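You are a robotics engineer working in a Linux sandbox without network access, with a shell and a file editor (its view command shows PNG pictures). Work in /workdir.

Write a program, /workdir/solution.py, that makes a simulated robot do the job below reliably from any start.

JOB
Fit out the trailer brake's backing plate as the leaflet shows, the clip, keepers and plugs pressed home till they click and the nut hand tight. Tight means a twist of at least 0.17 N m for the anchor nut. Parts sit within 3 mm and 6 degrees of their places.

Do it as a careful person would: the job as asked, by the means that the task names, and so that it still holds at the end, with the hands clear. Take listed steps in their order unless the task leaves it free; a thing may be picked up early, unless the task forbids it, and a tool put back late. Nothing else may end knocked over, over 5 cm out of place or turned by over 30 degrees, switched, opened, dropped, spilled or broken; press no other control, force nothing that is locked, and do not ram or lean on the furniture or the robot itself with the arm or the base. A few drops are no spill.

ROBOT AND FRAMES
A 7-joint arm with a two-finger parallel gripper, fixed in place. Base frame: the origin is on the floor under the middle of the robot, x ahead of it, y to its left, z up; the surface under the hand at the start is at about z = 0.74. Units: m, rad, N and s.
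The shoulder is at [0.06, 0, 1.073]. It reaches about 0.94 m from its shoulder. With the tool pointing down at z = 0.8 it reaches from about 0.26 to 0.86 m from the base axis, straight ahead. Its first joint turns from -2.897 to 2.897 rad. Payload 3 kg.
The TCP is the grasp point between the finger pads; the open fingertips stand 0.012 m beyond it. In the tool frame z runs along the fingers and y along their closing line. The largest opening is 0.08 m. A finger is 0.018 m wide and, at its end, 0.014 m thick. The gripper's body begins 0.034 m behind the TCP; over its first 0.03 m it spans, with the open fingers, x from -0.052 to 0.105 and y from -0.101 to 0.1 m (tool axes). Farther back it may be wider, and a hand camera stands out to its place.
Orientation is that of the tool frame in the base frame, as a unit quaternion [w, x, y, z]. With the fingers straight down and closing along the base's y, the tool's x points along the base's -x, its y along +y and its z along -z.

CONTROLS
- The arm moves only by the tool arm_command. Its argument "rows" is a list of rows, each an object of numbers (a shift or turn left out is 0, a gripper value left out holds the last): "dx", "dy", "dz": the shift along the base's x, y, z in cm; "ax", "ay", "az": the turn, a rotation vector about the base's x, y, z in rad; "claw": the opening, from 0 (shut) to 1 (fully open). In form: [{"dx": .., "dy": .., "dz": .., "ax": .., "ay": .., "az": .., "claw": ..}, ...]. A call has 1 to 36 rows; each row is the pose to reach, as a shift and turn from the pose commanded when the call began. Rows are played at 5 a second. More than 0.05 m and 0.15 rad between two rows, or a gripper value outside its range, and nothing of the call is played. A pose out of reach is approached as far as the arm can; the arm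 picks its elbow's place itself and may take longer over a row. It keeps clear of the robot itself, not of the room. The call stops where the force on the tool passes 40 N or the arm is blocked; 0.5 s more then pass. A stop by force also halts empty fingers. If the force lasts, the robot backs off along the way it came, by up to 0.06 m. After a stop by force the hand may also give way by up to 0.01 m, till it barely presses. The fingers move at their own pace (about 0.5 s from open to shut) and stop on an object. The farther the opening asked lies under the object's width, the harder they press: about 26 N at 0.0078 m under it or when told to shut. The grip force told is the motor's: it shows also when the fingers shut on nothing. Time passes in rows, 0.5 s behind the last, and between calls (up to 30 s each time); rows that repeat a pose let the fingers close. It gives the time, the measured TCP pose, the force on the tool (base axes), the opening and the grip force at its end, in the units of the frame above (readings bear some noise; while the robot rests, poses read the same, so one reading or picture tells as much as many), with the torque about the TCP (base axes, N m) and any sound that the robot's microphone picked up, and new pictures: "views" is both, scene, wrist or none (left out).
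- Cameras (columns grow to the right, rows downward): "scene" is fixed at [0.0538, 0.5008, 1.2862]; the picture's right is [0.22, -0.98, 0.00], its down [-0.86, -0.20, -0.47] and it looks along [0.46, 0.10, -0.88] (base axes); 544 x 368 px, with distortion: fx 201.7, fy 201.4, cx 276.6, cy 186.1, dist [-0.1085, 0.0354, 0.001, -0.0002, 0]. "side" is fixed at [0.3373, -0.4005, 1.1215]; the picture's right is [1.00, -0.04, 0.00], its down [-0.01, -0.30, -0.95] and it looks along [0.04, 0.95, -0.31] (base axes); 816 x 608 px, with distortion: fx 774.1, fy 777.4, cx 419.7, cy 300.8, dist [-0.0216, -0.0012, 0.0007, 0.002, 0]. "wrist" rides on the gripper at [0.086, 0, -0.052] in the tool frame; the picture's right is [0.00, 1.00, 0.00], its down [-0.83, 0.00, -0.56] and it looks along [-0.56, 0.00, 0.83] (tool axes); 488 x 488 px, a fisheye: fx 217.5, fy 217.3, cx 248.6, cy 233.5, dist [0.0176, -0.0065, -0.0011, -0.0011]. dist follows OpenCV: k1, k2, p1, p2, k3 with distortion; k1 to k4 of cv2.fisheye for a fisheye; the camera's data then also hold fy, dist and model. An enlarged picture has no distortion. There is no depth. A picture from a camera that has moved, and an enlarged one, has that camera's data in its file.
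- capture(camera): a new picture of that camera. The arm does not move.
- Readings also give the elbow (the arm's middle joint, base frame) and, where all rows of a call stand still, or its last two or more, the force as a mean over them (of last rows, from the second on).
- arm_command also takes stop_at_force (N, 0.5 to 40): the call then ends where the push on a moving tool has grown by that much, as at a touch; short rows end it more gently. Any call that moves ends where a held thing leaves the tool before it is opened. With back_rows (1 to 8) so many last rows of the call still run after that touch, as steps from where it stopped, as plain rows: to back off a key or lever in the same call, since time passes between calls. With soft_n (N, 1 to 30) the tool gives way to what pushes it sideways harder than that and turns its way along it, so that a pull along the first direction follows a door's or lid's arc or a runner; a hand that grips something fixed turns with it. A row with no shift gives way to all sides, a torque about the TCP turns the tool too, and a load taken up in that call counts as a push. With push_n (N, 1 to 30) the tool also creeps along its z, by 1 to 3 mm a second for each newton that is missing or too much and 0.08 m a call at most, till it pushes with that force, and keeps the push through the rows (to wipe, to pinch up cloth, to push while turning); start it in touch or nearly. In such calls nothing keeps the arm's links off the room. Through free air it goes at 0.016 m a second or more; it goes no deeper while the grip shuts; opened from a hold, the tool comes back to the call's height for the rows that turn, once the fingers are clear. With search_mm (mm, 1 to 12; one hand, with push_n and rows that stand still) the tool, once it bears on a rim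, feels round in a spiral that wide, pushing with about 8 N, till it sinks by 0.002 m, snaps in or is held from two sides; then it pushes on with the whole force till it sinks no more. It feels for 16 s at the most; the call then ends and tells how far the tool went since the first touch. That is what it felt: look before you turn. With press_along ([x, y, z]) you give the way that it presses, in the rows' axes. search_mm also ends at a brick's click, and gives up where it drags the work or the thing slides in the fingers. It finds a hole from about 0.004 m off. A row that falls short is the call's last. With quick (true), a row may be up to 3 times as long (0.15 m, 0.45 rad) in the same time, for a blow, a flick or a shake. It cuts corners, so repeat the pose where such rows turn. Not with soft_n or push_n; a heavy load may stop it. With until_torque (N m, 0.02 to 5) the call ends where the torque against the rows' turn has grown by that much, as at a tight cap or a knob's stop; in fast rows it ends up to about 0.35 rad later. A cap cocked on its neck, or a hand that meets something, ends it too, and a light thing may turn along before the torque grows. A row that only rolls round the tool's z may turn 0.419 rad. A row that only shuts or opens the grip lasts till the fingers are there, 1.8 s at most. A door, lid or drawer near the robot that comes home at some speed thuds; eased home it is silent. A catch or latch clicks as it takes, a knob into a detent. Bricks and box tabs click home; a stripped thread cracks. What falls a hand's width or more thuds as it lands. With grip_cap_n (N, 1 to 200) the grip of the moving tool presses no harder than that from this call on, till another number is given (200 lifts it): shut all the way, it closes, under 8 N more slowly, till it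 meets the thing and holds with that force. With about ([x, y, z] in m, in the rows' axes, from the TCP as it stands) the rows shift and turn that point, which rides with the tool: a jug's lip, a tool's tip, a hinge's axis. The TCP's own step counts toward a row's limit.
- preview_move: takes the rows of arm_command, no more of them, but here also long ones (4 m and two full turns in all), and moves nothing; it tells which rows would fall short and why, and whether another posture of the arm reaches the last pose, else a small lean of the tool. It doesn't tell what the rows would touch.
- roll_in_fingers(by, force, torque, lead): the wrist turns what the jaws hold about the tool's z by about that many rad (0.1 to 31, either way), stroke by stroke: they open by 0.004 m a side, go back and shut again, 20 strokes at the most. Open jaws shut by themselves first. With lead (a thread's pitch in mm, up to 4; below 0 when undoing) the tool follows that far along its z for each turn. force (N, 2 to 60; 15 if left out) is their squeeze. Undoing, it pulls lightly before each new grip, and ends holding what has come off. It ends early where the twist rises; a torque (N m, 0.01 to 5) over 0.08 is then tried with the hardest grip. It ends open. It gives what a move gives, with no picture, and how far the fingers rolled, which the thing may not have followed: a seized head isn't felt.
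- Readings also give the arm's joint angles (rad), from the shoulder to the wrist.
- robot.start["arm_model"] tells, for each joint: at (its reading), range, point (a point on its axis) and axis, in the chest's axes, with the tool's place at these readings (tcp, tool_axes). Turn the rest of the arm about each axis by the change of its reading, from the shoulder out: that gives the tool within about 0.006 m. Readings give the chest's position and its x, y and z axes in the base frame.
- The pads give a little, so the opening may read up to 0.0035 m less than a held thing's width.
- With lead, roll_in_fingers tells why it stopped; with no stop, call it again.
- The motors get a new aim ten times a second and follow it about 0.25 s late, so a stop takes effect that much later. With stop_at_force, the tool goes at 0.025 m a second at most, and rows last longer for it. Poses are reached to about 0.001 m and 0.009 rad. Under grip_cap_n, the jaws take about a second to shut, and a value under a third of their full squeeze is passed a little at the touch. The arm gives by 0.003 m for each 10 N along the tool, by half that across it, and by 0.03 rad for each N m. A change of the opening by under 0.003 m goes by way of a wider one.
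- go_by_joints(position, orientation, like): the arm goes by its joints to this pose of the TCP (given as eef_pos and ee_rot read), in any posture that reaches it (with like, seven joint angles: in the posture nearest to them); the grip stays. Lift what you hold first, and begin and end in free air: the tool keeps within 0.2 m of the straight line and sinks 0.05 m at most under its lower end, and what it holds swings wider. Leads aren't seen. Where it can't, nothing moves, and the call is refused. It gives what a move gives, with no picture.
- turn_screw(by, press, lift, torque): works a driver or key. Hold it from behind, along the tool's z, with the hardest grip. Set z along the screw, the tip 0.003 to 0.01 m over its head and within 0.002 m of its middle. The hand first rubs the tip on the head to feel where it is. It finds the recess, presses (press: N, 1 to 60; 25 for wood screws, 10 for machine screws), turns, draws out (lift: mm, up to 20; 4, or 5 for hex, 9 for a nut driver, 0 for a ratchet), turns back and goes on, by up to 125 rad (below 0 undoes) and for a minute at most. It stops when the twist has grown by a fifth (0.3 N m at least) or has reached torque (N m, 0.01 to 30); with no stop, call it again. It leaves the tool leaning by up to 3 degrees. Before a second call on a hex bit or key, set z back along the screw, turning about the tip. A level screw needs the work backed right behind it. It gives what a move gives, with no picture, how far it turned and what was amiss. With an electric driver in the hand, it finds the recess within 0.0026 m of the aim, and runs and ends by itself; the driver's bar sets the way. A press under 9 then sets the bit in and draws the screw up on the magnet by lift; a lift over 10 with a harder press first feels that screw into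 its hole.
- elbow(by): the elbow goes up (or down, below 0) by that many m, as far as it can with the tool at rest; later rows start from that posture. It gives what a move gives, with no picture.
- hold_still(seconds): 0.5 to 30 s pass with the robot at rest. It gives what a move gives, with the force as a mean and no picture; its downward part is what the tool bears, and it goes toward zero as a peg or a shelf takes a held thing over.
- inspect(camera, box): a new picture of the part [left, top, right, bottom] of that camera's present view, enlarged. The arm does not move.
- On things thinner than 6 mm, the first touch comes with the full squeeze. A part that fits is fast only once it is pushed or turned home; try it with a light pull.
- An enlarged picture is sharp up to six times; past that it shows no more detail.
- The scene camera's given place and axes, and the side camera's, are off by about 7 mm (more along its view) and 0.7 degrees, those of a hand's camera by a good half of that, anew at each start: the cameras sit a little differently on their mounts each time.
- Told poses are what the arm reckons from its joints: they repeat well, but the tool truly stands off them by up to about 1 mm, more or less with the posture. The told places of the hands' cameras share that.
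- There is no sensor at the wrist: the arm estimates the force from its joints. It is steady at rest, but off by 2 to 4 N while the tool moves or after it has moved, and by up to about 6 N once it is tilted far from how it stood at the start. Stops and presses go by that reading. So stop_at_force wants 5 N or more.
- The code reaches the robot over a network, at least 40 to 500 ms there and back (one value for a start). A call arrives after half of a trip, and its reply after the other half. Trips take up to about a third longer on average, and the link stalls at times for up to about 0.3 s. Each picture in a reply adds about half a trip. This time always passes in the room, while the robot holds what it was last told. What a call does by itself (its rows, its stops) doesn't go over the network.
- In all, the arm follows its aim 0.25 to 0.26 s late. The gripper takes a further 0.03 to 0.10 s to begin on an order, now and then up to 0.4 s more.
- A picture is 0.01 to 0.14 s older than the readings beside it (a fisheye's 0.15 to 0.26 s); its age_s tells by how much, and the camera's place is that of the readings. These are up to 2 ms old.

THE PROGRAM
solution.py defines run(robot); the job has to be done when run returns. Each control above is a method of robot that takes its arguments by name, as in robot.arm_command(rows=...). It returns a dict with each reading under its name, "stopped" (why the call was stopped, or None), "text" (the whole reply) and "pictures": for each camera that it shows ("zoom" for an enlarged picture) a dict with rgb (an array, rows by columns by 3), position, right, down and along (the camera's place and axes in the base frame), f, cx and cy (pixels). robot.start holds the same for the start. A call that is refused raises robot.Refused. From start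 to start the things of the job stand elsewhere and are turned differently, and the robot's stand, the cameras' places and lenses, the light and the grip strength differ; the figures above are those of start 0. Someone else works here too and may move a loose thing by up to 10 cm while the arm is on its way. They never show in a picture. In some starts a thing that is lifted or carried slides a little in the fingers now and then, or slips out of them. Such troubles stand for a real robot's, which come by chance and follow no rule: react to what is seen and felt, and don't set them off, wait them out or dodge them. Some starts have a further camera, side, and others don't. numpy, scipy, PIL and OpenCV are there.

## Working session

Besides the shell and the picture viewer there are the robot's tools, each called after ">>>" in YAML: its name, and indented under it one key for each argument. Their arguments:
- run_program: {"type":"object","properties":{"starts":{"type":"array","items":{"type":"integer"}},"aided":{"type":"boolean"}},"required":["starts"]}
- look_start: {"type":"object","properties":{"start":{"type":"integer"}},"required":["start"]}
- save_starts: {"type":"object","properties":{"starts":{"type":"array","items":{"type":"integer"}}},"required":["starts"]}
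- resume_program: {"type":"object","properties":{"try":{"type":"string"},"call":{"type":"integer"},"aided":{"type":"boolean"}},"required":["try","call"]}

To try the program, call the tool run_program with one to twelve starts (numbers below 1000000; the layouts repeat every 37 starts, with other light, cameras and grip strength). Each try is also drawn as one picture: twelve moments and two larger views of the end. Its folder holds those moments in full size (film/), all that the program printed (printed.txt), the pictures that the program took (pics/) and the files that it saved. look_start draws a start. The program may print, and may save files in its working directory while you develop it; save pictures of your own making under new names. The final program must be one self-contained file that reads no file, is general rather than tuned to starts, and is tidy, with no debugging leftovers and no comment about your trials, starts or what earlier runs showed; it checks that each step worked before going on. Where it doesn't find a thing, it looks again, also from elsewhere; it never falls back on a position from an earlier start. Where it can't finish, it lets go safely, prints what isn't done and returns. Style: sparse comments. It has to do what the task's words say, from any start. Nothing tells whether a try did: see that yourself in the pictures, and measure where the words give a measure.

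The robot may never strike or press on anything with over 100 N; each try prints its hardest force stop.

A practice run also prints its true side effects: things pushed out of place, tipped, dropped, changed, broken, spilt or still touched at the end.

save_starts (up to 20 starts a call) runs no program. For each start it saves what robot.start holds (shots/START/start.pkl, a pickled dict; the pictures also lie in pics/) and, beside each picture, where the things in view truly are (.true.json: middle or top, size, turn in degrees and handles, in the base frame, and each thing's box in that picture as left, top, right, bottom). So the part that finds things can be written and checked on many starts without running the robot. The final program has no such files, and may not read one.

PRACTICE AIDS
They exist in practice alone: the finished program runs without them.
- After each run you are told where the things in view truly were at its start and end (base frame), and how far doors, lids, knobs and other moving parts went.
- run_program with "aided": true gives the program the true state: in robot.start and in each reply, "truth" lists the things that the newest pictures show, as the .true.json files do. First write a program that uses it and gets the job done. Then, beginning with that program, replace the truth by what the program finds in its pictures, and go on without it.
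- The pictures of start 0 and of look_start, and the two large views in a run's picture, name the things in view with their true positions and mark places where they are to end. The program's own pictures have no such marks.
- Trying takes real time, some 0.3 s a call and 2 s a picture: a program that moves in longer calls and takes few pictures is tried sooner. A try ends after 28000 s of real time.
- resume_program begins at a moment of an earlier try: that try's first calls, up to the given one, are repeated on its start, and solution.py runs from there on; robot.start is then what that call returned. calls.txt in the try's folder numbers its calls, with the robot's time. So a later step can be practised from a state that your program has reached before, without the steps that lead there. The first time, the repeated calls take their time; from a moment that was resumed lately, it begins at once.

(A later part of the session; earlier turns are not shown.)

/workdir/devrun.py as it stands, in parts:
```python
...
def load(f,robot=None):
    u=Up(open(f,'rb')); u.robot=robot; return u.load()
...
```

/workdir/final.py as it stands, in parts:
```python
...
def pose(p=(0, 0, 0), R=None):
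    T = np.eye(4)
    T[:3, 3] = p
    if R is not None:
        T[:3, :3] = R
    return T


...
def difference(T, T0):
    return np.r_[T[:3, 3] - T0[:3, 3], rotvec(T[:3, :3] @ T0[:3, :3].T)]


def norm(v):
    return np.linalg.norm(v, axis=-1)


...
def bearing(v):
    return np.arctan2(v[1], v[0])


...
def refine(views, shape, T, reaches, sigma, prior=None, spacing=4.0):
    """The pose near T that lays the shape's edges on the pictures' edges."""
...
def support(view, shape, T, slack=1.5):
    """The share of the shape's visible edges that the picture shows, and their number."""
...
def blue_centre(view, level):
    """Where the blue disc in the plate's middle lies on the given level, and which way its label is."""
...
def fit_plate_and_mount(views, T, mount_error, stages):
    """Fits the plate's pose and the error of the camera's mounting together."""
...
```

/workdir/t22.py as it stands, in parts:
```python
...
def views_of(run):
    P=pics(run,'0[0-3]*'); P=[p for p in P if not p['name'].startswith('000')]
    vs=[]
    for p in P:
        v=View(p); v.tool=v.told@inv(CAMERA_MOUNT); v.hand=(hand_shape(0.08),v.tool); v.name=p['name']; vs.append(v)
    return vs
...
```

```bash
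cd /workdir && grep -v "stock" runs/018_start30/log.txt | cut -c1-170 | sed -n 1,140p
```

```text
  34    39 plate [533.7 343.2 761.0] [3.1 2.4 -5.9 6.4 -6.6 5.1] True
  34    39 ===== 0 lever cpu 14.36
  38    60 examine lever [('lever', (0.77))] moved [-0.4 1.0 0.1] tilt 0.60 gap -0.67
  40    63 pregrasp 0.64 shift [0.9 -1.7 -0.5] astray 2.03 tool tilt 0.60 hold [-0.0 -59.9 13.2] open 26.00
  40    63 no take True
  44    69 examine lever [('lever', (0.75))] moved [-0.0 -0.1 0.3] tilt 0.60 gap -0.36
  46    74 pregrasp 0.71 shift [0.0 -1.7 -0.3] astray 1.07 tool tilt 0.60 hold [0.0 59.9 13.2] open 26.00
  49    79 gripped [0.1 0.2 0.6 -1.3 3.6 -0.0] 19.50 18.00 [0.6 -1.2 2.1]
  51    82 in hand 0.82 [-1.7 -1.0 1.6 -7.0 8.8 10.5] 19.50
  51    82 set down [-505.8 -102.1 -5.1] tool 1.00 part 0.60
  53    88   down [-0.4 0.5 -0.1 -1.4 -4.1 0.4] None
  59    98 examine lever [('lever', (0.78))] moved [-0.6 1.5 0.3] tilt 1.20 gap -0.42
  61   102 pregrasp 0.70 shift [2.0 0.2 -0.4] astray 1.82 tool tilt 12.00 hold [0.6 -59.9 15.0] open 26.00
  64   108 gripped [-0.3 -0.1 -0.4 0.1 0.5 -2.6] 19.20 18.00 [1.1 0.2 -0.6]
  66   111 in hand 0.80 [0.1 -0.2 0.8 18.0 -0.8 6.8] 19.20
  68   115 in hand 0.76 [-0.3 0.1 0.1 0.5 0.3 -6.2] 19.20
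  69   115 plate moved [1.2 -2.7 -0.2 0.0 0.0 1.6] 0.51 0.61
  71   118 in hand 0.76 [-0.0 0.1 0.1 -1.1 0.2 -2.3] 19.20
  72   118 sight [0.0 -0.1 -0.3 1.6 3.0 -0.1]
  75   122 aligned [0.7 0.1 0.2 -5.6 3.7 -5.1] early 0
  76   127 inserted [0.4 0.3 0.2 2.6 1.1 -4.0] None [0.1 0.5 0.8]
  79   130 check 0.63 0.83 [-0.1 0.0 -0.2 1.5 1.4 -1.7]
  79   130 ===== 1 green spring cpu 20.39
  83   137 examine green spring [('green spring', (0.72))] moved [2.2 -1.1 0.4] tilt 0.00 gap 0.35
  85   139 pregrasp 0.73 shift [-0.6 -0.1 -0.8] astray 0.12 tool tilt 0.00 hold [0.0 0.0 7.5] open 29.80
  88   144 gripped [0.4 -0.0 -0.3 1.9 0.4 -1.4] 20.70 21.80 [0.2 -0.6 0.3]
  90   146 in hand 0.92 [-0.1 -0.6 -0.3 -0.0 12.6 -0.0] 20.70
  90   146 level 0.04 0.04
  92   150 in hand 0.84 [-0.0 0.0 -0.0 -0.0 9.8 0.0] 20.70
  93   150 sight [-0.3 1.0 0.2 0.8 -0.4 -0.9] post [-0.5 -60.5 0.0]
  96   153 aligned [0.0 0.1 0.6 -6.6 2.2 -1.7] early 0
  97   158 inserted [0.1 -0.3 0.6 1.5 -1.5 -3.7] stopped in row 21: the force on the tool changed by as much as was asked; the commanded pose now lies on the row's line, 
 100   161 check 0.53 0.95 [-0.9 0.5 0.2 -0.1 0.1 0.0]
 100   161 ===== 2 magnet cpu 22.03
 104   168 examine magnet [('magnet', (0.27))] moved [-1.2 -7.7 -1.3] tilt 180.00 gap 0.13
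 128   202 examine magnet [('magnet', (0.63))] moved [5.1 -0.4 0.9] tilt 20.90 gap 0.00
 132   207 examine magnet [('magnet', (0.64))] moved [0.1 0.2 0.2] tilt 21.00 gap 0.20
 134   210 pregrasp 0.65 shift [-0.6 0.7 -0.4] astray 0.73 tool tilt 14.60 hold [-0.1 -0.0 3.5] open 57.80
 137   215 gripped [-0.2 -0.2 -0.1 1.4 0.5 -4.0] 49.80 49.80 [0.5 0.2 1.2]
 139   218 in hand 0.79 [-0.1 -0.6 -0.1 -0.0 -5.2 0.0] 49.80
 139   218 level 0.03 0.03
 141   223 in hand 0.77 [-0.0 -0.1 0.1 0.3 2.3 -0.0] 49.80
 142   223 sight [0.8 0.0 -0.2 0.1 1.0 -2.1] post [-0.7 -60.1 0.0]
 145   227 aligned [-0.1 -0.7 -0.3 1.3 3.9 2.2] early 0
 146   231 inserted [-0.5 0.5 1.1 -2.4 -3.7 -5.5] None [1.4 0.8 2.9]
 149   235 check 0.51 0.93 [0.0 1.5 0.4 -1.5 2.3 0.0]
 149   235 ===== 3 clip cpu 34.12
 153   240 examine clip [('clip', (-0.03)), ('plug', (0.06)), ('seat', (-0.04)), ('nut', (-0.02))] moved [10.3 -1.6 1.2] tilt 90.00 gap 0.05
 177   271 examine clip [('clip', (0.7)), ('plug', (0.11)), ('seat', (0.39)), ('nut', (0.31))] moved [2.5 -2.7 0.6] tilt 0.00 gap 0.63
 179   274 pregrasp 0.76 shift [0.2 -0.5 0.5] astray 0.47 tool tilt 0.00 hold [-0.0 -0.0 7.1] open 26.00
 182   279 gripped [-0.4 -0.4 -0.3 2.2 -0.6 1.6] 17.40 18.00 [2.1 1.8 -0.1]
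 184   281 in hand 0.66 [-0.0 -0.6 -0.1 -0.0 -2.3 0.0] 17.40
 184   281 level 0.04 0.04
 186   284 in hand 0.67 [-0.0 -0.2 -0.0 -0.1 -1.9 -0.0] 17.40
 187   284 sight [0.5 0.2 -0.2 0.3 1.0 -0.9] post [-1.2 -59.4 0.0]
 188   286 aligned [0.0 -0.2 -0.1 0.4 0.2 2.0] early 0
 189   288 inserted [-0.1 -0.4 9.0 0.4 0.2 2.0] stopped in row 7: the force on the tool changed by as much as was asked; the commanded pose now lies on the row's line, as
 190   290 inserted [-0.5 -0.6 0.9 0.4 0.2 2.0] None [-2.1 -2.8 6.5]
 192   293 ===== 4 brown shoe cpu 43.99
 196   301 examine brown shoe [('brown shoe', (0.82)), ('grey shoe', (0.57))] moved [1.0 2.3 -0.2] tilt 1.10 gap -1.07
 198   306 pregrasp 0.71 shift [0.8 -1.2 -0.1] astray 1.19 tool tilt 1.10 hold [0.0 -121.7 35.2] open 15.00
 201   311 gripped [0.0 -0.3 0.3 2.0 2.5 1.3] 7.80 7.00 [1.1 1.0 -1.7]
 203   314 in hand 0.88 [0.7 -0.0 3.2 -13.3 -3.6 10.6] 7.80
 205   318 in hand 0.82 [0.2 0.1 0.3 -2.0 2.8 3.3] 7.80
 206   318 sight [-1.8 0.2 -1.7 0.8 1.3 -0.5]
 209   322 aligned [-0.6 0.2 -0.4 0.6 1.0 0.2] early 0
 210   324 inserted [0.2 0.1 35.3 0.6 1.0 0.2] stopped in row 8: the force on the tool changed by as much as was asked; the commanded pose now lies on the row's line, as 
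 211   328 inserted [0.4 0.2 2.1 0.1 2.9 0.2] stopped in row 17: the force on the tool changed by as much as was asked; the commanded pose now lies on the row's line, as 
 214   332 check 0.45 0.78 [-1.1 0.3 -0.4 3.3 2.1 -4.0]
 214   332 ===== 5 grey shoe cpu 48.86
 218   341 examine grey shoe [('grey shoe', (0.87))] moved [-2.2 2.2 0.7] tilt 1.10 gap -0.51
 220   344 pregrasp 0.77 shift [1.7 -1.5 0.4] astray 2.18 tool tilt 1.10 hold [-0.0 121.7 35.2] open 15.00
 220   344 no take True
 224   351 examine grey shoe [('grey shoe', (0.88))] moved [0.0 -0.1 0.0] tilt 1.30 gap -0.95
 226   356 pregrasp 0.75 shift [1.7 -1.0 -0.9] astray 2.15 tool tilt 1.30 hold [-0.0 121.7 35.2] open 15.00
 229   361 gripped [0.3 -0.3 0.4 -3.4 -4.7 -5.4] 7.80 7.00 [-0.3 0.4 2.7]
 231   363 in hand 0.86 [-0.7 -1.1 0.8 -0.4 19.2 12.3] 7.80
 233   367 in hand 0.84 [0.0 -0.1 0.1 0.2 3.3 1.3] 7.80
 234   367 plate moved [3.3 1.4 -0.1 0.0 -0.0 18.0] 0.62 0.68
 236   370 in hand 0.84 [-0.1 -0.0 0.1 -0.0 -0.3 1.9] 7.80
 237   370 sight [-1.1 0.2 1.0 0.0 1.1 -4.9]
 238   372 aligned [0.0 -0.2 0.2 0.8 3.2 1.0] early 0
 239   375 inserted [-0.4 -0.9 38.2 -1.7 4.5 1.0] stopped in row 8: the force on the tool changed by as much as was asked; the commanded pose now lies on the row's line, 
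 240   376 inserted [-0.3 -0.7 38.5 0.9 3.2 -0.9] stopped in row 4: the force on the tool changed by as much as was asked; the commanded pose now lies on the row's line, 
 241   381 felt [-1.4 -1.8 -0.1 14.3 -11.3 -17.3] stopped in row 2: it sank and bears again, or is held from two sides; the commanded pose is now the measured one [0.7 0.
 242   382 inserted [0.2 0.1 -0.2 5.3 -3.7 -4.7] None [-0.1 -0.6 -2.6]
 245   386 check 0.49 0.74 [-1.0 -1.0 0.1 1.6 -2.8 6.3]
 245   386 ===== 6 plug cpu 54.14
 249   392 examine plug [('plug', (0.74)), ('seat', (0.23)), ('nut', (0.14))] moved [2.9 -2.0 0.2] tilt 0.00 gap 0.10
 251   397 pregrasp 0.76 shift [-0.9 -0.5 -0.2] astray 0.71 tool tilt 0.00 hold [0.0 -0.0 11.5] open 29.90
 254   402 gripped [0.3 -0.5 -0.5 1.5 5.4 2.5] 21.00 21.90 [2.3 2.1 1.1]
 256   405 in hand 0.78 [0.0 -0.6 0.3 0.2 3.1 -0.0] 21.00
 256   405 level 0.06 0.06
 258   409 in hand 0.87 [-0.0 0.0 -0.0 0.3 0.8 -0.0] 21.00
 259   409 plate moved [-3.4 1.4 0.4 0.0 -0.0 -19.6] 0.48 0.76
 261   411 in hand 0.85 [-0.0 -0.0 0.0 0.3 -0.1 -0.0] 21.00
 262   411 sight [0.3 -0.3 0.2 -0.5 -1.9 -0.5]
 265   415 aligned [-0.0 -0.3 0.2 1.1 8.4 -0.6] early 0
 266   417 inserted [-0.0 -0.1 5.8 -2.3 0.9 -0.6] stopped in row 9: the force on the tool changed by as much as was asked; the commanded pose now lies on the row's line, 
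 267   419 inserted [-0.0 -0.2 4.7 -2.7 -1.1 -0.6] None [-0.9 -1.7 10.3]
 268   421 pressed 24 [0.2 0.2 0.6 -2.7 -1.1 -0.6] None [-3.6 -2.2 13.0] True
 271   425 ===== 7 plug cpu 57.12
 275   432 examine plug [('plug', (0.76)), ('seat', (0.23)), ('nut', (0.14))] moved [-0.5 -1.6 0.8] tilt 0.00 gap 0.70
 277   434 pregrasp 0.77 shift [0.5 -0.2 -0.7] astray 0.57 tool tilt 0.00 hold [-0.0 -0.0 11.5] open 29.90
 280   440 gripped [0.0 -0.4 -0.7 3.5 -2.6 -1.1] 20.70 21.90 [1.5 0.0 1.4]
 282   442 in hand 0.86 [-0.1 -0.7 -0.6 -0.2 2.5 -0.0] 20.70
 282   442 level 0.02 0.07
 284   446 in hand 0.87 [-0.0 0.1 -0.0 -0.2 1.8 0.0] 20.70
 285   446 sight [1.0 -1.0 0.0 -1.1 0.3 -0.7]
 288   450 aligned [-0.2 0.2 0.2 4.4 -8.4 -1.3] early 0
 289   453 inserted [0.0 0.2 5.7 -0.2 3.5 -1.3] stopped in row 9: the force on the tool changed by as much as was asked; the commanded pose now lies on the row's line, as
 290   455 inserted [0.2 0.2 4.4 3.3 1.5 -1.3] None [-0.4 2.5 10.3]
 291   457 pressed 24 [0.3 0.3 0.5 3.3 1.5 -1.3] None [-2.1 0.8 15.0] True
 294   461 ===== 8 adjuster cpu 59.81
 298   468 examine adjuster [('adjuster', (0.65))] moved [-1.2 -0.6 -4.0] tilt 90.30 gap -1.49
 300   470 pregrasp 0.69 shift [-0.2 -0.8 -1.1] astray 1.25 tool tilt 0.30 hold [-0.0 -0.0 20.2] open 13.80
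 303   474 gripped [-0.4 0.6 0.1 0.6 0.1 -4.2] 5.40 5.80 [1.6 -0.7 0.3]
 305   477 in hand 0.84 [0.2 -0.6 0.6 3.4 0.0 3.8] 5.40
 305   477 level 0.02 0.05
 307   480 in hand 0.98 [0.2 -0.1 -0.0 2.6 0.0 0.9] 5.40
 308   480 plate moved [1.3 -3.7 -0.0 0.0 0.0 -0.3] 0.50 0.70
 310   482 in hand 0.98 [0.1 0.0 -0.1 0.8 0.0 -0.3] 5.40
 311   482 sight [0.2 0.7 0.3 0.6 0.4 0.0]
 314   486 aligned [-0.1 0.3 -0.3 1.0 -0.2 4.8] early 0
 315   490 inserted [0.3 -0.3 -0.2 1.0 -0.2 -4.1] None [0.2 0.9 -0.6]
 318   493 check 0.47 0.88 [-1.1 1.5 0.5 -0.5 -0.5 -30.6]
 318   493 ===== 9 seat cpu 62.24
 322   501 examine seat [('seat', (0.67)), ('nut', (0.32))] moved [-0.7 0.9 1.3] tilt 0.00 gap 1.30
 324   503 pregrasp 0.80 shift [-0.0 0.8 -0.3] astray 0.65 tool tilt 0.00 hold [-0.0 -0.0 10.6] open 29.90
 327   508 gripped [0.4 -0.1 0.6 2.8 -3.0 5.8] 20.70 21.90 [0.9 1.4 1.2]
 329   510 in hand 0.77 [0.1 -0.1 0.3 0.2 6.7 0.0] 20.70
 329   510 level 0.04 0.04
 331   514 in hand 0.86 [-0.0 -0.6 -0.1 -0.1 13.3 0.0] 20.70
 332   514 plate moved [-2.8 2.1 -0.0 0.0 -0.0 -1.7] 0.48 0.81
 334   516 in hand 0.84 [0.0 -0.2 0.0 0.0 2.5 0.0] 20.70
 335   516 sight [0.1 -0.2 -0.2 0.4 -0.2 0.9]
 336   518 aligned [-0.2 0.1 -0.1 1.0 0.8 -0.6] early 0
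 337   522 inserted [0.7 0.3 1.4 2.2 -1.8 -3.2] None [0.8 0.1 2.0]
 340   526 check 0.45 0.93 [-0.0 -0.0 0.2 1.1 1.4 0.0]
 340   526 ===== 10 seat cpu 65.35
```

```bash
cd /workdir && cat > t23.py <<'EOF'
import sys,glob
from t22 import *
import devrun
def per_view(vs,T):
    for v in vs:
        F=refine([v],PLATE,T,(12,8,5,3,2,2),[0.01,0.01,0.01,0.0005,0.0005,0.1])
        print('   ',getattr(v,'name',''),'fish' if v.dist is not None else 'zoom',(difference(F,T)/MM).round(1),round(support(v,PLATE,T)[0],2),round(support(v,PLATE,F)[0],2), (v.cam[:3,3]-T[:3,3]).round(2), v.cam[:3,2].round(2))
for run in sys.argv[1:]:
    vs=views_of('runs/'+run)
    first=vs[0]; close=vs[1:7]; sw=vs[7:22]
    found=blue_centre(first,PLATE_LEVEL-3*MM)
    plate=pose(np.r_[found[0][:2],PLATE_LEVEL],rot((found[1]-np.pi/2)*Z))
    stages=([(PLATE_CENTRE, r) for r in (30, 16, 8, 4)] + [(PLATE_ROUGHLY, r) for r in (8, 5, 3)] + [(PLATE, r) for r in (5, 4, 3, 2, 2)])
    T,M=fit_plate_and_mount(close,plate,np.eye(4),stages)
    print(run,T[:3,3]/MM,(difference(M,np.eye(4))/MM).round(1))
    sights=[]
    for f in sorted(glob.glob(f'runs/{run}/keep/*_sight.pkl'))[:11]:
        d=devrun.load(f); v=d['views'][0]; v.name=f[-14:-4]; sights.append(v)
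    for v in vs+sights: v.cam=v.told@M
    per_view([first]+close+sw[3:12]+sights,T)
    T,M=fit_plate_and_mount(close+sights,T,M,[(PLATE,r) for r in (12,8,8,5,5,4,3,2,2)])
    print(run,T[:3,3]/MM,(difference(M,np.eye(4))/MM).round(1))
    for v in vs+sights: v.cam=v.told@M
    per_view([first]+close+sw[3:12]+sights,T)
EOF
OMP_NUM_THREADS=1 python3 t23.py 018_start30
```

```text
018_start30 [533.76994658 343.11244063 761.53264394] [  3.7   2.1  -6.4   3.8 -10.6  10.9]
    002_wrist fish [-1.4 -2.2  1.9  0.   0.   0.6] 0.7 0.74 [-0.13 -0.08  0.4 ] [ 0.23  0.17 -0.96]
    005_zoom zoom [-0.2  0.  -0.4  0.1 -0.  -1.7] 0.68 0.68 [-0.06  0.07  0.26] [ 0.34 -0.44 -0.83]
    007_zoom zoom [-0.   0.5  0.2  0.1  0.   0.3] 0.66 0.65 [-0.03  0.    0.26] [ 0.29 -0.   -0.96]
    010_zoom zoom [ 0.5 -0.6  0.3  0.1  0.1 -0.9] 0.72 0.73 [-0.06 -0.1   0.24] [ 0.3   0.48 -0.83]
    012_zoom zoom [ 0.8 -0.   0.8  0.   0.1 -0.3] 0.73 0.75 [ 0.07 -0.15  0.26] [-0.32  0.67 -0.66]
    015_zoom zoom [ 0.  -0.7 -0.3  0.1  0.  -0.4] 0.67 0.69 [ 0.03 -0.02  0.26] [-0.36  0.13 -0.92]
    017_zoom zoom [-0.4 -0.  -0.1  0.1  0.   0.9] 0.73 0.73 [0.08 0.05 0.26] [-0.47 -0.3  -0.83]
    024_wrist fish [-3.3 -1.5 -1.   0.  -0.   2.2] 0.65 0.72 [-0.1   0.1   0.33] [-0.22  0.25 -0.94]
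    025_zoom zoom [-3.7 -1.8 -8.   0.  -0.   5.9] 0.56 0.63 [-0.1   0.1   0.33] [-0.22  0.25 -0.94]
    026_zoom zoom [-4.  -2.1 -1.8  0.  -0.   0.7] 0.47 0.69 [-0.1   0.1   0.33] [-0.22  0.25 -0.94]
    029_wrist fish [ 0.8  0.6  1.  -0.  -0.   0.8] 0.7 0.72 [ 0.04 -0.05  0.33] [-0.22  0.25 -0.94]
    030_zoom zoom [-0.3  0.9 -0.2  0.   0.   2. ] 0.72 0.72 [ 0.04 -0.05  0.34] [-0.22  0.25 -0.94]
    031_zoom zoom [-0.2  0.7  0.2  0.   0.  -0.7] 0.69 0.7 [ 0.04 -0.05  0.34] [-0.22  0.25 -0.94]
    033_wrist fish [ 5.2  2.3  1.8  0.  -0.  -0.3] 0.59 0.76 [ 0.18 -0.19  0.33] [-0.23  0.25 -0.94]
    034_zoom zoom [ 2.7  3.3 -1.5  0.   0.   8.5] 0.58 0.61 [ 0.18 -0.19  0.33] [-0.23  0.25 -0.94]
    035_zoom zoom [  3.4   2.7   1.1  -0.   -0.  -21.8] 0.51 0.6 [ 0.18 -0.19  0.33] [-0.23  0.25 -0.94]
    0072_sight fish [ 0.4 -3.2 -0.6  0.   0.1  2.7] 0.45 0.61 [-0.11 -0.05  0.09] [ 0.4   0.6  -0.69]
    0093_sight fish [ 1.4 -1.8 -0.1  0.  -0.  -0.6] 0.59 0.71 [ 0.05 -0.04  0.13] [-0.57 -0.03 -0.82]
    0142_sight fish [ 2.  -3.2 -0.8  0.   0.  -1. ] 0.45 0.75 [-0.07 -0.14  0.12] [ 0.16  0.65 -0.75]
    0187_sight fish [ 1.7 -2.8 -0.5  0.   0.   0.8] 0.49 0.75 [-0.1  -0.11  0.13] [ 0.34  0.44 -0.83]
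    0206_sight fish [-1.7 -2.7 -2.3  0.   0.  -3.9] 0.61 0.75 [-0.14  0.06  0.14] [ 0.47  0.28 -0.83]
    0237_sight fish [ 3.4 -0.6  0.9  0.  -0.   0.6] 0.51 0.65 [ 0.   -0.15  0.14] [ 0.47  0.34 -0.81]
    0262_sight fish [ 1.8  0.5  0.5  0.   0.  -1.3] 0.57 0.82 [ 0.14 -0.05  0.09] [-0.52  0.21 -0.83]
    0285_sight fish [ 2.8 -0.7 -0.   0.  -0.  -2. ] 0.47 0.76 [ 0.07 -0.13  0.09] [-0.27  0.5  -0.83]
    0311_sight fish [ 2.6 -4.1  0.1  0.   0.   0.9] 0.45 0.72 [-0.14 -0.13  0.12] [ 0.41  0.39 -0.83]
    0335_sight fish [-0.7 -2.1 -0.4  0.   0.  -2.2] 0.57 0.8 [-0.    0.01  0.14] [-0.43  0.38 -0.82]
    0354_sight fish [ 2.9  0.3  0.4  0.  -0.  -0.4] 0.64 0.72 [ 0.13 -0.14  0.14] [-0.38  0.4  -0.83]
018_start30 [533.97258998 342.7578118  761.32490177] [  3.2   3.7  -6.1   9.5  -3.1 -10.7]
    002_wrist fish [-4.   0.4  1.4  0.   0.   2.8] 0.7 0.74 [-0.13 -0.08  0.4 ] [ 0.22  0.17 -0.96]
    005_zoom zoom [-0.6  0.4 -0.2  0.1  0.  -1.2] 0.66 0.69 [-0.06  0.07  0.26] [ 0.35 -0.43 -0.83]
    007_zoom zoom [-0.2  1.2  0.4  0.1  0.1 -1. ] 0.7 0.64 [-0.03  0.    0.26] [ 0.28  0.01 -0.96]
    010_zoom zoom [-0.1  0.1  0.3 -0.   0.  -1.3] 0.73 0.73 [-0.06 -0.1   0.24] [ 0.29  0.48 -0.83]
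    012_zoom zoom [ 0.9  0.5  0.9  0.  -0.1  1.1] 0.73 0.75 [ 0.07 -0.15  0.26] [-0.33  0.67 -0.67]
    015_zoom zoom [-0.2 -0.4 -0.1  0.1 -0.1  0.2] 0.68 0.69 [ 0.03 -0.02  0.26] [-0.35  0.12 -0.93]
    017_zoom zoom [-0.7  0.4  0.2  0.1 -0.   0.3] 0.74 0.72 [0.08 0.05 0.26] [-0.47 -0.3  -0.83]
    024_wrist fish [-0.9  1.   0.4  0.  -0.   2.6] 0.71 0.72 [-0.1   0.1   0.33] [-0.23  0.24 -0.94]
    025_zoom zoom [-1.5  0.6 -0.7 -0.   0.   0.9] 0.53 0.71 [-0.1   0.1   0.33] [-0.23  0.24 -0.94]
    026_zoom zoom [-1.3  0.6 -0.8  0.  -0.   1.8] 0.66 0.69 [-0.1   0.1   0.33] [-0.23  0.24 -0.94]
    029_wrist fish [ 0.3  0.1  1.  -0.  -0.   3.1] 0.71 0.72 [ 0.04 -0.05  0.34] [-0.22  0.24 -0.94]
    030_zoom zoom [-0.9  0.3 -0.2  0.  -0.   1.8] 0.71 0.72 [ 0.04 -0.05  0.34] [-0.22  0.24 -0.94]
    031_zoom zoom [-0.9  0.2  0.1 -0.   0.   1.3] 0.67 0.69 [ 0.04 -0.05  0.34] [-0.22  0.24 -0.94]
    033_wrist fish [ 1.  -0.7  0.3  0.  -0.   4.6] 0.75 0.79 [ 0.18 -0.19  0.33] [-0.23  0.25 -0.94]
    034_zoom zoom [-1.  -0.5 -0.9  0.  -0.   6.8] 0.59 0.59 [ 0.18 -0.19  0.33] [-0.23  0.25 -0.94]
    035_zoom zoom [-0.9 -0.1 -1.1  0.  -0.   2.1] 0.69 0.64 [ 0.18 -0.19  0.33] [-0.23  0.25 -0.94]
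    0072_sight fish [ 1.2 -1.   0.5 -0.   0.  -0.8] 0.55 0.6 [-0.11 -0.05  0.09] [ 0.4  0.6 -0.7]
    0093_sight fish [-0.4 -0.8  0.5  0.1 -0.  -4.2] 0.7 0.72 [ 0.05 -0.04  0.13] [-0.56 -0.04 -0.83]
    0142_sight fish [ 0.8 -1.2  0.1 -0.  -0.  -4.9] 0.7 0.71 [-0.07 -0.14  0.12] [ 0.15  0.64 -0.75]
    0187_sight fish [ 0.6 -0.6 -0.4 -0.   0.  -2.7] 0.74 0.77 [-0.1  -0.11  0.13] [ 0.33  0.44 -0.83]
    0206_sight fish [ 0.6 -0.1 -0.8 -0.   0.  -0.2] 0.77 0.75 [-0.14  0.06  0.14] [ 0.47  0.29 -0.84]
    0237_sight fish [ 1.2 -0.9  0.3 -0.   0.  -1.6] 0.64 0.63 [ 0.   -0.15  0.14] [ 0.46  0.35 -0.82]
    0262_sight fish [-0.  -1.1  0.5  0.  -0.   3.1] 0.74 0.81 [ 0.14 -0.05  0.09] [-0.52  0.2  -0.83]
    0285_sight fish [ 0.1 -0.4 -0.   0.  -0.  -7. ] 0.71 0.76 [ 0.07 -0.13  0.09] [-0.27  0.49 -0.83]
    0311_sight fish [ 1.  -0.7  0.2 -0.   0.   0.6] 0.71 0.73 [-0.14 -0.13  0.12] [ 0.4   0.39 -0.83]
    0335_sight fish [-0.2 -0.1  0.4  0.  -0.  -1.6] 0.8 0.8 [-0.01  0.01  0.14] [-0.43  0.37 -0.82]
    0354_sight fish [-0.1 -0.5  0.2 -0.  -0.  -3.9] 0.73 0.72 [ 0.13 -0.14  0.14] [-0.39  0.4  -0.83]
```

```bash
cd /workdir && nproc && cat > t24.py <<'EOF'
import sys,glob
from t22 import *
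import devrun
from multiprocessing import Pool
def resid(vs,T,M):
    out=[]
    for v in vs:
        v.cam=v.told@M
        F=refine([v],PLATE,T,(12,8,5,3,2,2),[0.01,0.01,0.01,0.0005,0.0005,0.1],spacing=6)
        out.append(difference(F,T)/MM)
    out=np.array(out); return 'xy %.2f max %.2f z %.2f yaw %.1f'%(np.sqrt((out[:,:2]**2).sum(1).mean()),norm(out[:,:2]).max(),np.sqrt((out[:,2]**2).mean()),np.sqrt((out[:,5]**2).mean()))
def one(run):
    vs=views_of('runs/'+run)
    first=vs[0]; close=vs[1:7]; sw=vs[7:22]
    found=blue_centre(first,PLATE_LEVEL-3*MM)
    plate=pose(np.r_[found[0][:2],PLATE_LEVEL],rot((found[1]-np.pi/2)*Z))
    stages=([(PLATE_CENTRE, r) for r in (30, 16, 8, 4)] + [(PLATE_ROUGHLY, r) for r in (8, 5, 3)] + [(PLATE, r) for r in (5, 4, 3, 2, 2)])
    T0,M0=fit_plate_and_mount(close,plate,np.eye(4),stages)
    sights=[]
    for f in sorted(glob.glob(f'runs/{run}/keep/*_sight.pkl'))[:17]:
        d=devrun.load(f); v=d['views'][0]; v.name=f[-14:-4]; sights.append(v)
    s=run+'\n'
    for name,use,reaches in (('old',close+[v for v in sw[3:12] if v.dist is None],(3,2,2)),
        ('wide',close+[v for v in sw[3:12] if v.dist is None],(12,8,5,4,3,2,2)),
        ('+fish',close+sw[3:12],(12,8,5,4,3,2,2)),
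        ('+3sight',close+sw[3:12]+sights[:3],(12,8,5,4,3,2,2)),
        ('all',close+sw[3:12]+sights,(12,8,5,4,3,2,2))):
        T,M=fit_plate_and_mount(use,T0,M0,[(PLATE,r) for r in reaches])
        s+='  %-8s %s %s  sights %s | sweep %s\n'%(name,(T[:3,3]/MM).round(1),(difference(M,np.eye(4))/MM).round(1),resid(sights[3:],T,M),resid(sw[3:12:3],T,M))
    return s
if __name__=='__main__':
    with Pool(4) as p:
        for s in p.imap(one,sys.argv[1:]): print(s,end='',flush=True)
EOF
OMP_NUM_THREADS=1 python3 t24.py $(ls runs | grep 018_)
```

```text
2
018_start25
  old      [392.1 343.1 759. ] [ 2.3  0.3  3.5  1.3  3.4 -1.1]  sights xy 0.62 max 1.16 z 0.59 yaw 3.2 | sweep xy 1.78 max 2.41 z 1.06 yaw 2.1
  wide     [392.1 343.1 759. ] [ 2.3  0.3  3.5  1.4  3.3 -0.9]  sights xy 0.61 max 1.13 z 0.59 yaw 4.1 | sweep xy 1.68 max 2.30 z 1.19 yaw 1.7
  +fish    [392.1 343.1 759. ] [ 2.4  0.1  3.5  0.9  3.3 -1. ]  sights xy 0.63 max 1.18 z 0.60 yaw 3.6 | sweep xy 1.77 max 2.45 z 1.18 yaw 3.9
  +3sight  [392.1 343.1 759. ] [ 2.5  0.3  3.4  1.2  2.9 -1.1]  sights xy 0.61 max 1.09 z 0.55 yaw 3.5 | sweep xy 1.65 max 2.14 z 1.08 yaw 1.8
  all      [392.1 343.1 759. ] [ 2.7  0.5  3.4  1.9  2.1 -0.3]  sights xy 0.55 max 0.84 z 0.45 yaw 3.4 | sweep xy 1.81 max 2.52 z 1.46 yaw 1.0
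018_start26
  old      [533.1 201.6 760.5] [-2.2  1.6  0.7  2.2 -1.1 -6.8]  sights xy 0.56 max 0.88 z 0.50 yaw 2.1 | sweep xy 1.47 max 1.92 z 0.98 yaw 1.1
  wide     [533.1 201.6 760.5] [-2.3  1.6  0.7  2.1 -1.  -6.8]  sights xy 0.55 max 0.88 z 0.50 yaw 2.0 | sweep xy 1.55 max 2.07 z 1.09 yaw 2.0
  +fish    [533.1 201.6 760.5] [-2.3  1.4  0.6  1.4 -0.7 -7. ]  sights xy 0.61 max 1.00 z 0.51 yaw 2.0 | sweep xy 1.47 max 1.90 z 0.95 yaw 1.7
  +3sight  [533.1 201.6 760.5] [-1.8  1.5  0.6  1.5 -2.3 -7.1]  sights xy 0.52 max 0.83 z 0.40 yaw 2.3 | sweep xy 1.60 max 2.12 z 1.06 yaw 1.1
  all      [533.2 201.6 760.5] [-1.7  2.   0.7  3.2 -2.6 -7.4]  sights xy 0.41 max 0.71 z 0.39 yaw 3.6 | sweep xy 1.62 max 2.21 z 1.15 yaw 3.3
018_start27
  old      [532.5 271.7 761.7] [ 2.2  0.9 -9.8 -2.7  5.3  2.3]  sights xy 0.81 max 1.61 z 0.51 yaw 2.1 | sweep xy 2.50 max 3.40 z 2.67 yaw 8.2
  wide     [532.5 271.7 761.7] [ 2.2  0.9 -9.8 -2.7  5.3  2.4]  sights xy 0.81 max 1.61 z 0.53 yaw 2.3 | sweep xy 2.38 max 3.22 z 3.04 yaw 2.4
  +fish    [532.5 271.7 761.7] [ 2.2  0.8 -9.9 -3.1  5.4  2.3]  sights xy 0.85 max 1.64 z 0.55 yaw 2.1 | sweep xy 2.43 max 3.28 z 3.00 yaw 2.6
  +3sight  [532.5 271.8 761.7] [ 2.8  1.3 -9.9 -1.8  3.5  2. ]  sights xy 0.64 max 1.19 z 0.38 yaw 1.8 | sweep xy 2.44 max 3.24 z 3.11 yaw 5.3
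  all      [532.5 271.9 761.7] [ 2.8  1.7 -9.9 -0.6  3.4  1.6]  sights xy 0.47 max 0.98 z 0.25 yaw 1.7 | sweep xy 2.30 max 3.11 z 3.43 yaw 4.8
018_start28
  old      [497.4 237.1 759.9] [ 3.4 -3.8  6.   5.7  6.5  2.2]  sights xy 0.58 max 0.85 z 0.33 yaw 1.7 | sweep xy 1.12 max 1.44 z 1.03 yaw 0.9
  wide     [497.4 237.1 759.9] [ 3.4 -3.8  6.   5.7  6.5  2.2]  sights xy 0.57 max 0.84 z 0.33 yaw 1.3 | sweep xy 0.96 max 1.12 z 1.10 yaw 1.1
  +fish    [497.4 237.1 759.9] [ 3.3 -3.8  6.   5.4  6.7  2.1]  sights xy 0.58 max 0.81 z 0.36 yaw 1.4 | sweep xy 1.10 max 1.33 z 1.03 yaw 2.7
  +3sight  [497.4 237.1 760. ] [ 3.4 -3.9  5.9  5.2  6.5  2. ]  sights xy 0.57 max 0.77 z 0.33 yaw 1.7 | sweep xy 2.13 max 3.26 z 2.02 yaw 3.2
  all      [497.5 237.  760. ] [ 3.4 -3.5  5.9  6.2  6.6  1.8]  sights xy 0.47 max 0.85 z 0.30 yaw 1.6 | sweep xy 2.24 max 3.50 z 2.26 yaw 1.7
018_start29
  old      [534.8 343.1 760.8] [ 3.  -3.1  6.4 -1.6  0.9  4.1]  sights xy 0.39 max 0.68 z 0.28 yaw 3.6 | sweep xy 2.55 max 3.62 z 2.29 yaw 0.8
  wide     [534.8 343.1 760.8] [ 3.  -3.1  6.4 -1.6  0.9  4.1]  sights xy 0.40 max 0.77 z 0.28 yaw 3.9 | sweep xy 2.34 max 3.09 z 2.04 yaw 4.2
  +fish    [534.8 343.1 760.8] [ 2.9 -3.1  6.3 -1.6  1.   4.2]  sights xy 0.39 max 0.70 z 0.29 yaw 3.3 | sweep xy 2.59 max 3.59 z 2.34 yaw 1.5
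  +3sight  [534.8 343.1 760.7] [ 3.1 -2.7  6.4 -0.2  0.4  4.6]  sights xy 0.42 max 0.98 z 0.27 yaw 3.9 | sweep xy 2.28 max 2.85 z 2.10 yaw 1.0
  all      [534.8 343.1 760.7] [ 2.9 -2.8  6.4 -0.8  1.2  3.5]  sights xy 0.34 max 0.70 z 0.27 yaw 3.6 | sweep xy 2.55 max 3.62 z 2.50 yaw 3.1
018_start30
  old      [533.7 343.2 761. ] [ 3.1  2.4 -5.9  6.4 -6.6  5.1]  sights xy 2.69 max 4.24 z 0.84 yaw 2.5 | sweep xy 2.99 max 4.28 z 0.74 yaw 1.4
  wide     [533.7 343.2 760.8] [ 3.2  2.6 -5.8  7.1 -6.5  2.6]  sights xy 2.38 max 3.77 z 0.76 yaw 2.9 | sweep xy 2.57 max 3.70 z 0.78 yaw 2.0
  +fish    [533.6 343.2 760.7] [ 3.2  2.4 -5.8  6.3 -4.7 -5. ]  sights xy 1.88 max 2.66 z 0.57 yaw 3.4 | sweep xy 1.62 max 2.44 z 0.76 yaw 3.3
  +3sight  [533.6 343.1 760.5] [ 2.5  2.2 -5.7  6.  -2.2 -5.7]  sights xy 1.97 max 2.85 z 0.66 yaw 2.7 | sweep xy 1.55 max 2.38 z 0.85 yaw 2.8
  all      [533.8 342.9 760.3] [  3.7   3.4  -5.3  10.5  -4.9 -10.7]  sights xy 1.00 max 1.58 z 0.43 yaw 4.3 | sweep xy 1.23 max 1.76 z 0.84 yaw 2.9
018_start31
  old      [322.4 484.8 760.1] [ 2.9 -2.6  5.2  0.4  3.   2.4]  sights xy 0.52 max 0.95 z 0.35 yaw 3.4 | sweep xy 2.48 max 3.75 z 2.85 yaw 6.2
  wide     [322.4 484.8 760.1] [ 2.9 -2.6  5.2  0.5  3.   2.4]  sights xy 0.49 max 0.92 z 0.35 yaw 3.5 | sweep xy 2.43 max 3.69 z 2.77 yaw 5.0
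  +fish    [322.4 484.8 760.2] [ 2.9 -2.7  5.2  0.1  3.   2.3]  sights xy 0.51 max 0.96 z 0.37 yaw 3.4 | sweep xy 2.47 max 3.77 z 2.66 yaw 2.8
  +3sight  [322.4 484.8 760.2] [ 3.1 -2.6  5.2  0.5  2.4  2.1]  sights xy 0.43 max 0.82 z 0.36 yaw 3.4 | sweep xy 2.45 max 3.73 z 2.74 yaw 5.4
  all      [322.4 484.9 760.2] [ 3.3 -2.4  5.2  1.   1.8  1.8]  sights xy 0.39 max 0.73 z 0.29 yaw 3.0 | sweep xy 2.51 max 3.80 z 2.97 yaw 4.4
018_start32
  old      [392.8 413.4 760. ] [-2.5  4.6  0.1  4.2 -5.5  7.8]  sights xy 0.47 max 0.95 z 0.36 yaw 1.4 | sweep xy 1.30 max 1.70 z 0.82 yaw 2.1
  wide     [392.8 413.4 760. ] [-2.5  4.6  0.1  4.2 -5.5  7.9]  sights xy 0.47 max 0.96 z 0.38 yaw 1.7 | sweep xy 1.34 max 1.75 z 0.93 yaw 3.0
  +fish    [392.8 413.4 760. ] [-2.6  4.5  0.1  3.8 -5.3  7.7]  sights xy 0.49 max 0.96 z 0.37 yaw 1.3 | sweep xy 1.30 max 1.68 z 0.75 yaw 1.4
  +3sight  [392.8 413.4 759.9] [-2.2  4.6  0.1  4.2 -6.5  7.4]  sights xy 0.40 max 0.80 z 0.30 yaw 1.2 | sweep xy 1.32 max 1.69 z 1.04 yaw 3.5
  all      [392.8 413.4 759.9] [-2.2  4.8  0.   4.7 -6.3  7.1]  sights xy 0.35 max 0.71 z 0.27 yaw 1.1 | sweep xy 1.31 max 1.72 z 0.94 yaw 0.8
018_start33
  old      [321.4 483.1 761.4] [  3.7   1.8 -10.5   8.7  -1.5  -8.2]  sights xy 0.74 max 1.36 z 0.41 yaw 2.0 | sweep xy 1.44 max 1.87 z 0.73 yaw 0.4
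  wide     [321.4 483.1 761.4] [  3.7   1.8 -10.5   8.7  -1.5  -8.2]  sights xy 0.74 max 1.37 z 0.42 yaw 1.7 | sweep xy 1.51 max 2.00 z 0.70 yaw 2.3
  +fish    [321.4 483.1 761.5] [  3.7   1.7 -10.6   8.1  -1.4  -8.3]  sights xy 0.76 max 1.44 z 0.44 yaw 2.1 | sweep xy 1.44 max 1.92 z 0.63 yaw 1.9
  +3sight  [321.4 483.1 761.4] [  4.2   1.9 -10.6   8.8  -3.   -8.6]  sights xy 0.60 max 1.05 z 0.31 yaw 2.1 | sweep xy 1.40 max 1.84 z 0.91 yaw 2.1
  all      [321.5 483.2 761.4] [  4.4   2.3 -10.6  10.   -3.6  -9.1]  sights xy 0.48 max 0.79 z 0.30 yaw 2.3 | sweep xy 1.39 max 1.80 z 1.10 yaw 2.6
018_start34
  old      [533.8 272.8 760. ] [ -7.1  -0.4 -10.6   0.3   0.4  -2.6]  sights xy 0.57 max 0.95 z 0.33 yaw 1.2 | sweep xy 1.51 max 1.74 z 0.88 yaw 1.9
  wide     [533.8 272.8 760. ] [ -7.1  -0.4 -10.6   0.3   0.4  -2.6]  sights xy 0.57 max 0.96 z 0.34 yaw 1.1 | sweep xy 1.52 max 1.75 z 0.85 yaw 0.5
  +fish    [533.8 272.8 760.1] [ -7.2  -0.6 -10.6  -0.3   0.5  -2.6]  sights xy 0.64 max 1.00 z 0.33 yaw 1.6 | sweep xy 1.52 max 1.78 z 0.85 yaw 1.9
  +3sight  [533.8 272.8 760. ] [ -6.9  -0.5 -10.7  -0.3  -0.3  -3. ]  sights xy 0.56 max 0.86 z 0.26 yaw 1.6 | sweep xy 1.51 max 1.70 z 0.85 yaw 2.0
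  all      [533.8 272.8 760. ] [ -6.6  -0.1 -10.7   1.   -1.3  -2.7]  sights xy 0.39 max 0.69 z 0.29 yaw 1.4 | sweep xy 1.46 max 1.59 z 1.16 yaw 1.2
018_start35
  old      [392.1 343.5 760.1] [ 0.9  4.1  7.7 -0.4 -1.6 -0.5]  sights xy 0.52 max 0.95 z 0.30 yaw 3.5 | sweep xy 1.53 max 2.18 z 0.94 yaw 0.6
  wide     [392.  343.5 760. ] [ 0.9  4.1  7.8 -0.4 -1.2 -1.8]  sights xy 0.55 max 0.96 z 0.37 yaw 2.9 | sweep xy 1.35 max 1.80 z 1.03 yaw 0.5
  +fish    [392.  343.5 760.1] [ 0.8  4.   7.7 -0.7 -1.1 -1.7]  sights xy 0.56 max 0.97 z 0.34 yaw 2.1 | sweep xy 1.42 max 1.99 z 0.96 yaw 1.2
  +3sight  [392.1 343.5 760.1] [ 0.7  4.2  7.6 -0.3 -0.6 -1.3]  sights xy 0.54 max 1.03 z 0.27 yaw 3.0 | sweep xy 1.24 max 1.54 z 1.19 yaw 3.2
  all      [392.2 343.5 760.1] [ 1.   4.6  7.6  0.8 -2.1  0.2]  sights xy 0.44 max 0.84 z 0.26 yaw 3.0 | sweep xy 1.39 max 1.89 z 1.36 yaw 0.8
018_start36
  old      [569.9 166.7 761.2] [ 1.2  2.9  0.7 -5.8 -3.8  2.8]  sights xy 0.46 max 0.75 z 0.31 yaw 1.4 | sweep xy 1.16 max 1.46 z 0.63 yaw 1.0
  wide     [569.9 166.7 761.2] [ 1.2  2.9  0.7 -5.8 -3.7  2.8]  sights xy 0.46 max 0.77 z 0.31 yaw 1.7 | sweep xy 1.19 max 1.57 z 0.64 yaw 1.9
  +fish    [569.9 166.7 761.2] [ 1.2  2.8  0.6 -6.3 -3.7  2.8]  sights xy 0.50 max 0.80 z 0.32 yaw 1.5 | sweep xy 1.23 max 1.61 z 0.57 yaw 1.9
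  +3sight  [569.9 166.7 761.2] [ 1.4  3.   0.7 -5.5 -4.1  2.5]  sights xy 0.42 max 0.64 z 0.24 yaw 1.3 | sweep xy 1.13 max 1.38 z 0.71 yaw 1.4
  all      [569.9 166.7 761. ] [ 1.4  3.2  0.8 -4.6 -4.2  2.6]  sights xy 0.35 max 0.62 z 0.26 yaw 1.4 | sweep xy 1.18 max 1.42 z 0.87 yaw 1.2
```

```bash
cd /workdir && ls runs/018_start30/ && cat > t25.py <<'EOF'
import sys,glob
from t22 import *
import devrun
from t24 import resid
run=sys.argv[1]
vs=views_of('runs/'+run)
first=vs[0]; close=vs[1:7]; sw=vs[7:22]
found=blue_centre(first,PLATE_LEVEL-3*MM)
plate=pose(np.r_[found[0][:2],PLATE_LEVEL],rot((found[1]-np.pi/2)*Z))
stages=([(PLATE_CENTRE, r) for r in (30, 16, 8, 4)] + [(PLATE_ROUGHLY, r) for r in (8, 5, 3)] + [(PLATE, r) for r in (5, 4, 3, 2, 2)])
T,M=fit_plate_and_mount(close,plate,np.eye(4),stages)
sights=[]
for f in sorted(glob.glob(f'runs/{run}/keep/*_sight.pkl'))[:17]:
    d=devrun.load(f); v=d['views'][0]; v.name=f[-14:-4]; sights.append(v)
for name,use in (('all',close+sw[3:12]+sights),('close+sweep',close+sw[3:12]),('close',close),('sights',sights),('sweep',sw[3:12])):
  for k in range(3):
    T,M=fit_plate_and_mount(use,T,M,[(PLATE,r) for r in (8,5,4,3,2,2)])
    print(name,(T[:3,3]/MM).round(1),round(np.degrees(bearing(T[:3,0])),2),(difference(M,np.eye(4))/MM).round(1),np.round([support(v,PLATE,T)[0] for v in use],2))
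  if name=='all': T1,M1=T,M
  T,M=T1,M1
EOF
OMP_NUM_THREADS=1 python3 t25.py 018_start30; cat runs/018_start30/pics/005_zoom.json | head -c 900; echo; cat runs/018_start30/pics/002_wrist.json | head -c 900
```

```text
calls.log
calls.txt
film
film.png
keep
log.txt
pics
printed.txt
solution.py
start.pkl
state
all [533.9 342.9 760.5] -45.08 [ 3.7  3.5 -5.5 10.6 -5.2 -9.1] [0.67 0.68 0.72 0.73 0.68 0.73 0.7  0.6  0.7  0.67 0.71 0.68 0.73 0.57 0.63 0.55 0.69 0.66 0.69 0.77 0.63 0.74 0.7  0.7  0.81 0.73]
all [533.8 342.9 759.9] -44.92 [  3.7   3.1  -5.   10.1  -4.7 -11.6] [0.68 0.68 0.73 0.7  0.68 0.74 0.7  0.66 0.7  0.66 0.71 0.69 0.74 0.59 0.65 0.54 0.67 0.67 0.67 0.78 0.64 0.69 0.67 0.73 0.82 0.72]
all [533.8 342.9 759.7] -44.92 [  3.7   2.9  -4.8  10.   -4.6 -11.6] [0.68 0.68 0.73 0.7  0.68 0.74 0.7  0.66 0.7  0.66 0.71 0.69 0.74 0.58 0.64 0.54 0.67 0.67 0.67 0.78 0.64 0.7  0.67 0.72 0.81 0.72]
close+sweep [533.5 343.1 759.9] -44.89 [  3.3   1.6  -5.2   5.   -3.8 -10.8] [0.69 0.66 0.75 0.69 0.66 0.74 0.71 0.66 0.71 0.66 0.72 0.69 0.73 0.58 0.63]
close+sweep [533.5 343.1 759.9] -44.88 [  3.3   1.6  -5.3   5.   -3.8 -10.8] [0.69 0.66 0.75 0.69 0.66 0.74 0.71 0.66 0.71 0.67 0.72 0.69 0.73 0.58 0.64]
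close+sweep [533.5 343.1 759.9] -44.88 [  3.3   1.6  -5.3   5.   -3.8 -10.9] [0.69 0.66 0.75 0.68 0.66 0.74 0.71 0.67 0.71 0.67 0.72 0.69 0.73 0.59 0.64]
close [533.8 343.1 761.3] -46.2 [  3.8   2.   -6.3   3.8 -10.6  10.4] [0.68 0.66 0.73 0.74 0.67 0.72]
close [533.8 343.1 761.7] -46.21 [  3.8   2.1  -6.6   3.6 -10.6  10.7] [0.68 0.66 0.72 0.73 0.67 0.73]
close [533.8 343.1 761.8] -46.22 [  3.7   2.1  -6.7   3.6 -10.4  11. ] [0.68 0.66 0.72 0.73 0.68 0.73]
sights [534.4 341.8 759.8] -44.95 [ 3.2  1.8 -5.1  6.9 -1.4 -9.2] [0.61 0.74 0.64 0.66 0.68 0.64 0.76 0.73 0.73 0.8  0.72]
sights [534.3 341.8 759.8] -44.95 [ 3.2  1.8 -5.1  6.9 -1.5 -9.3] [0.61 0.74 0.65 0.67 0.68 0.64 0.75 0.74 0.72 0.8  0.73]
sights [534.4 341.8 759.8] -44.94 [ 3.2  1.8 -5.1  6.9 -1.5 -9.3] [0.61 0.74 0.65 0.66 0.69 0.65 0.76 0.73 0.73 0.79 0.72]
sweep [534.  344.8 759.6] -44.84 [  0.4   2.1  -5.2   5.1  -0.5 -10.6] [0.71 0.7  0.72 0.66 0.72 0.7  0.71 0.59 0.64]
sweep [534.1 344.9 759.4] -44.84 [  0.3   2.1  -5.    5.2  -0.4 -10.6] [0.71 0.7  0.7  0.66 0.72 0.7  0.72 0.59 0.63]
sweep [534.  344.9 759.2] -44.83 [  0.3   2.1  -4.8   5.   -0.3 -10.5] [0.71 0.7  0.71 0.65 0.72 0.7  0.73 0.59 0.64]
{"position": [0.4726, 0.4128, 1.0142], "right": [0.7686, 0.6396, -0.0066], "down": [0.5323, -0.6338, 0.5612], "along": [0.3548, -0.4348, -0.8277], "f": 355.1, "cx": 234.0, "cy": 411.2, "age_s": 0.163}
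{"position": [0.4054, 0.2613, 1.1552], "right": [-0.6045, 0.7966, 0.0041], "down": [0.7625, 0.5772, 0.2921], "along": [0.2304, 0.1798, -0.9563], "f": 217.5, "cx": 248.6, "cy": 233.5, "fy": 217.3, "dist": [0.0176, -0.0065, -0.0011, -0.0011], "model": "fisheye", "age_s": 0.175}
```

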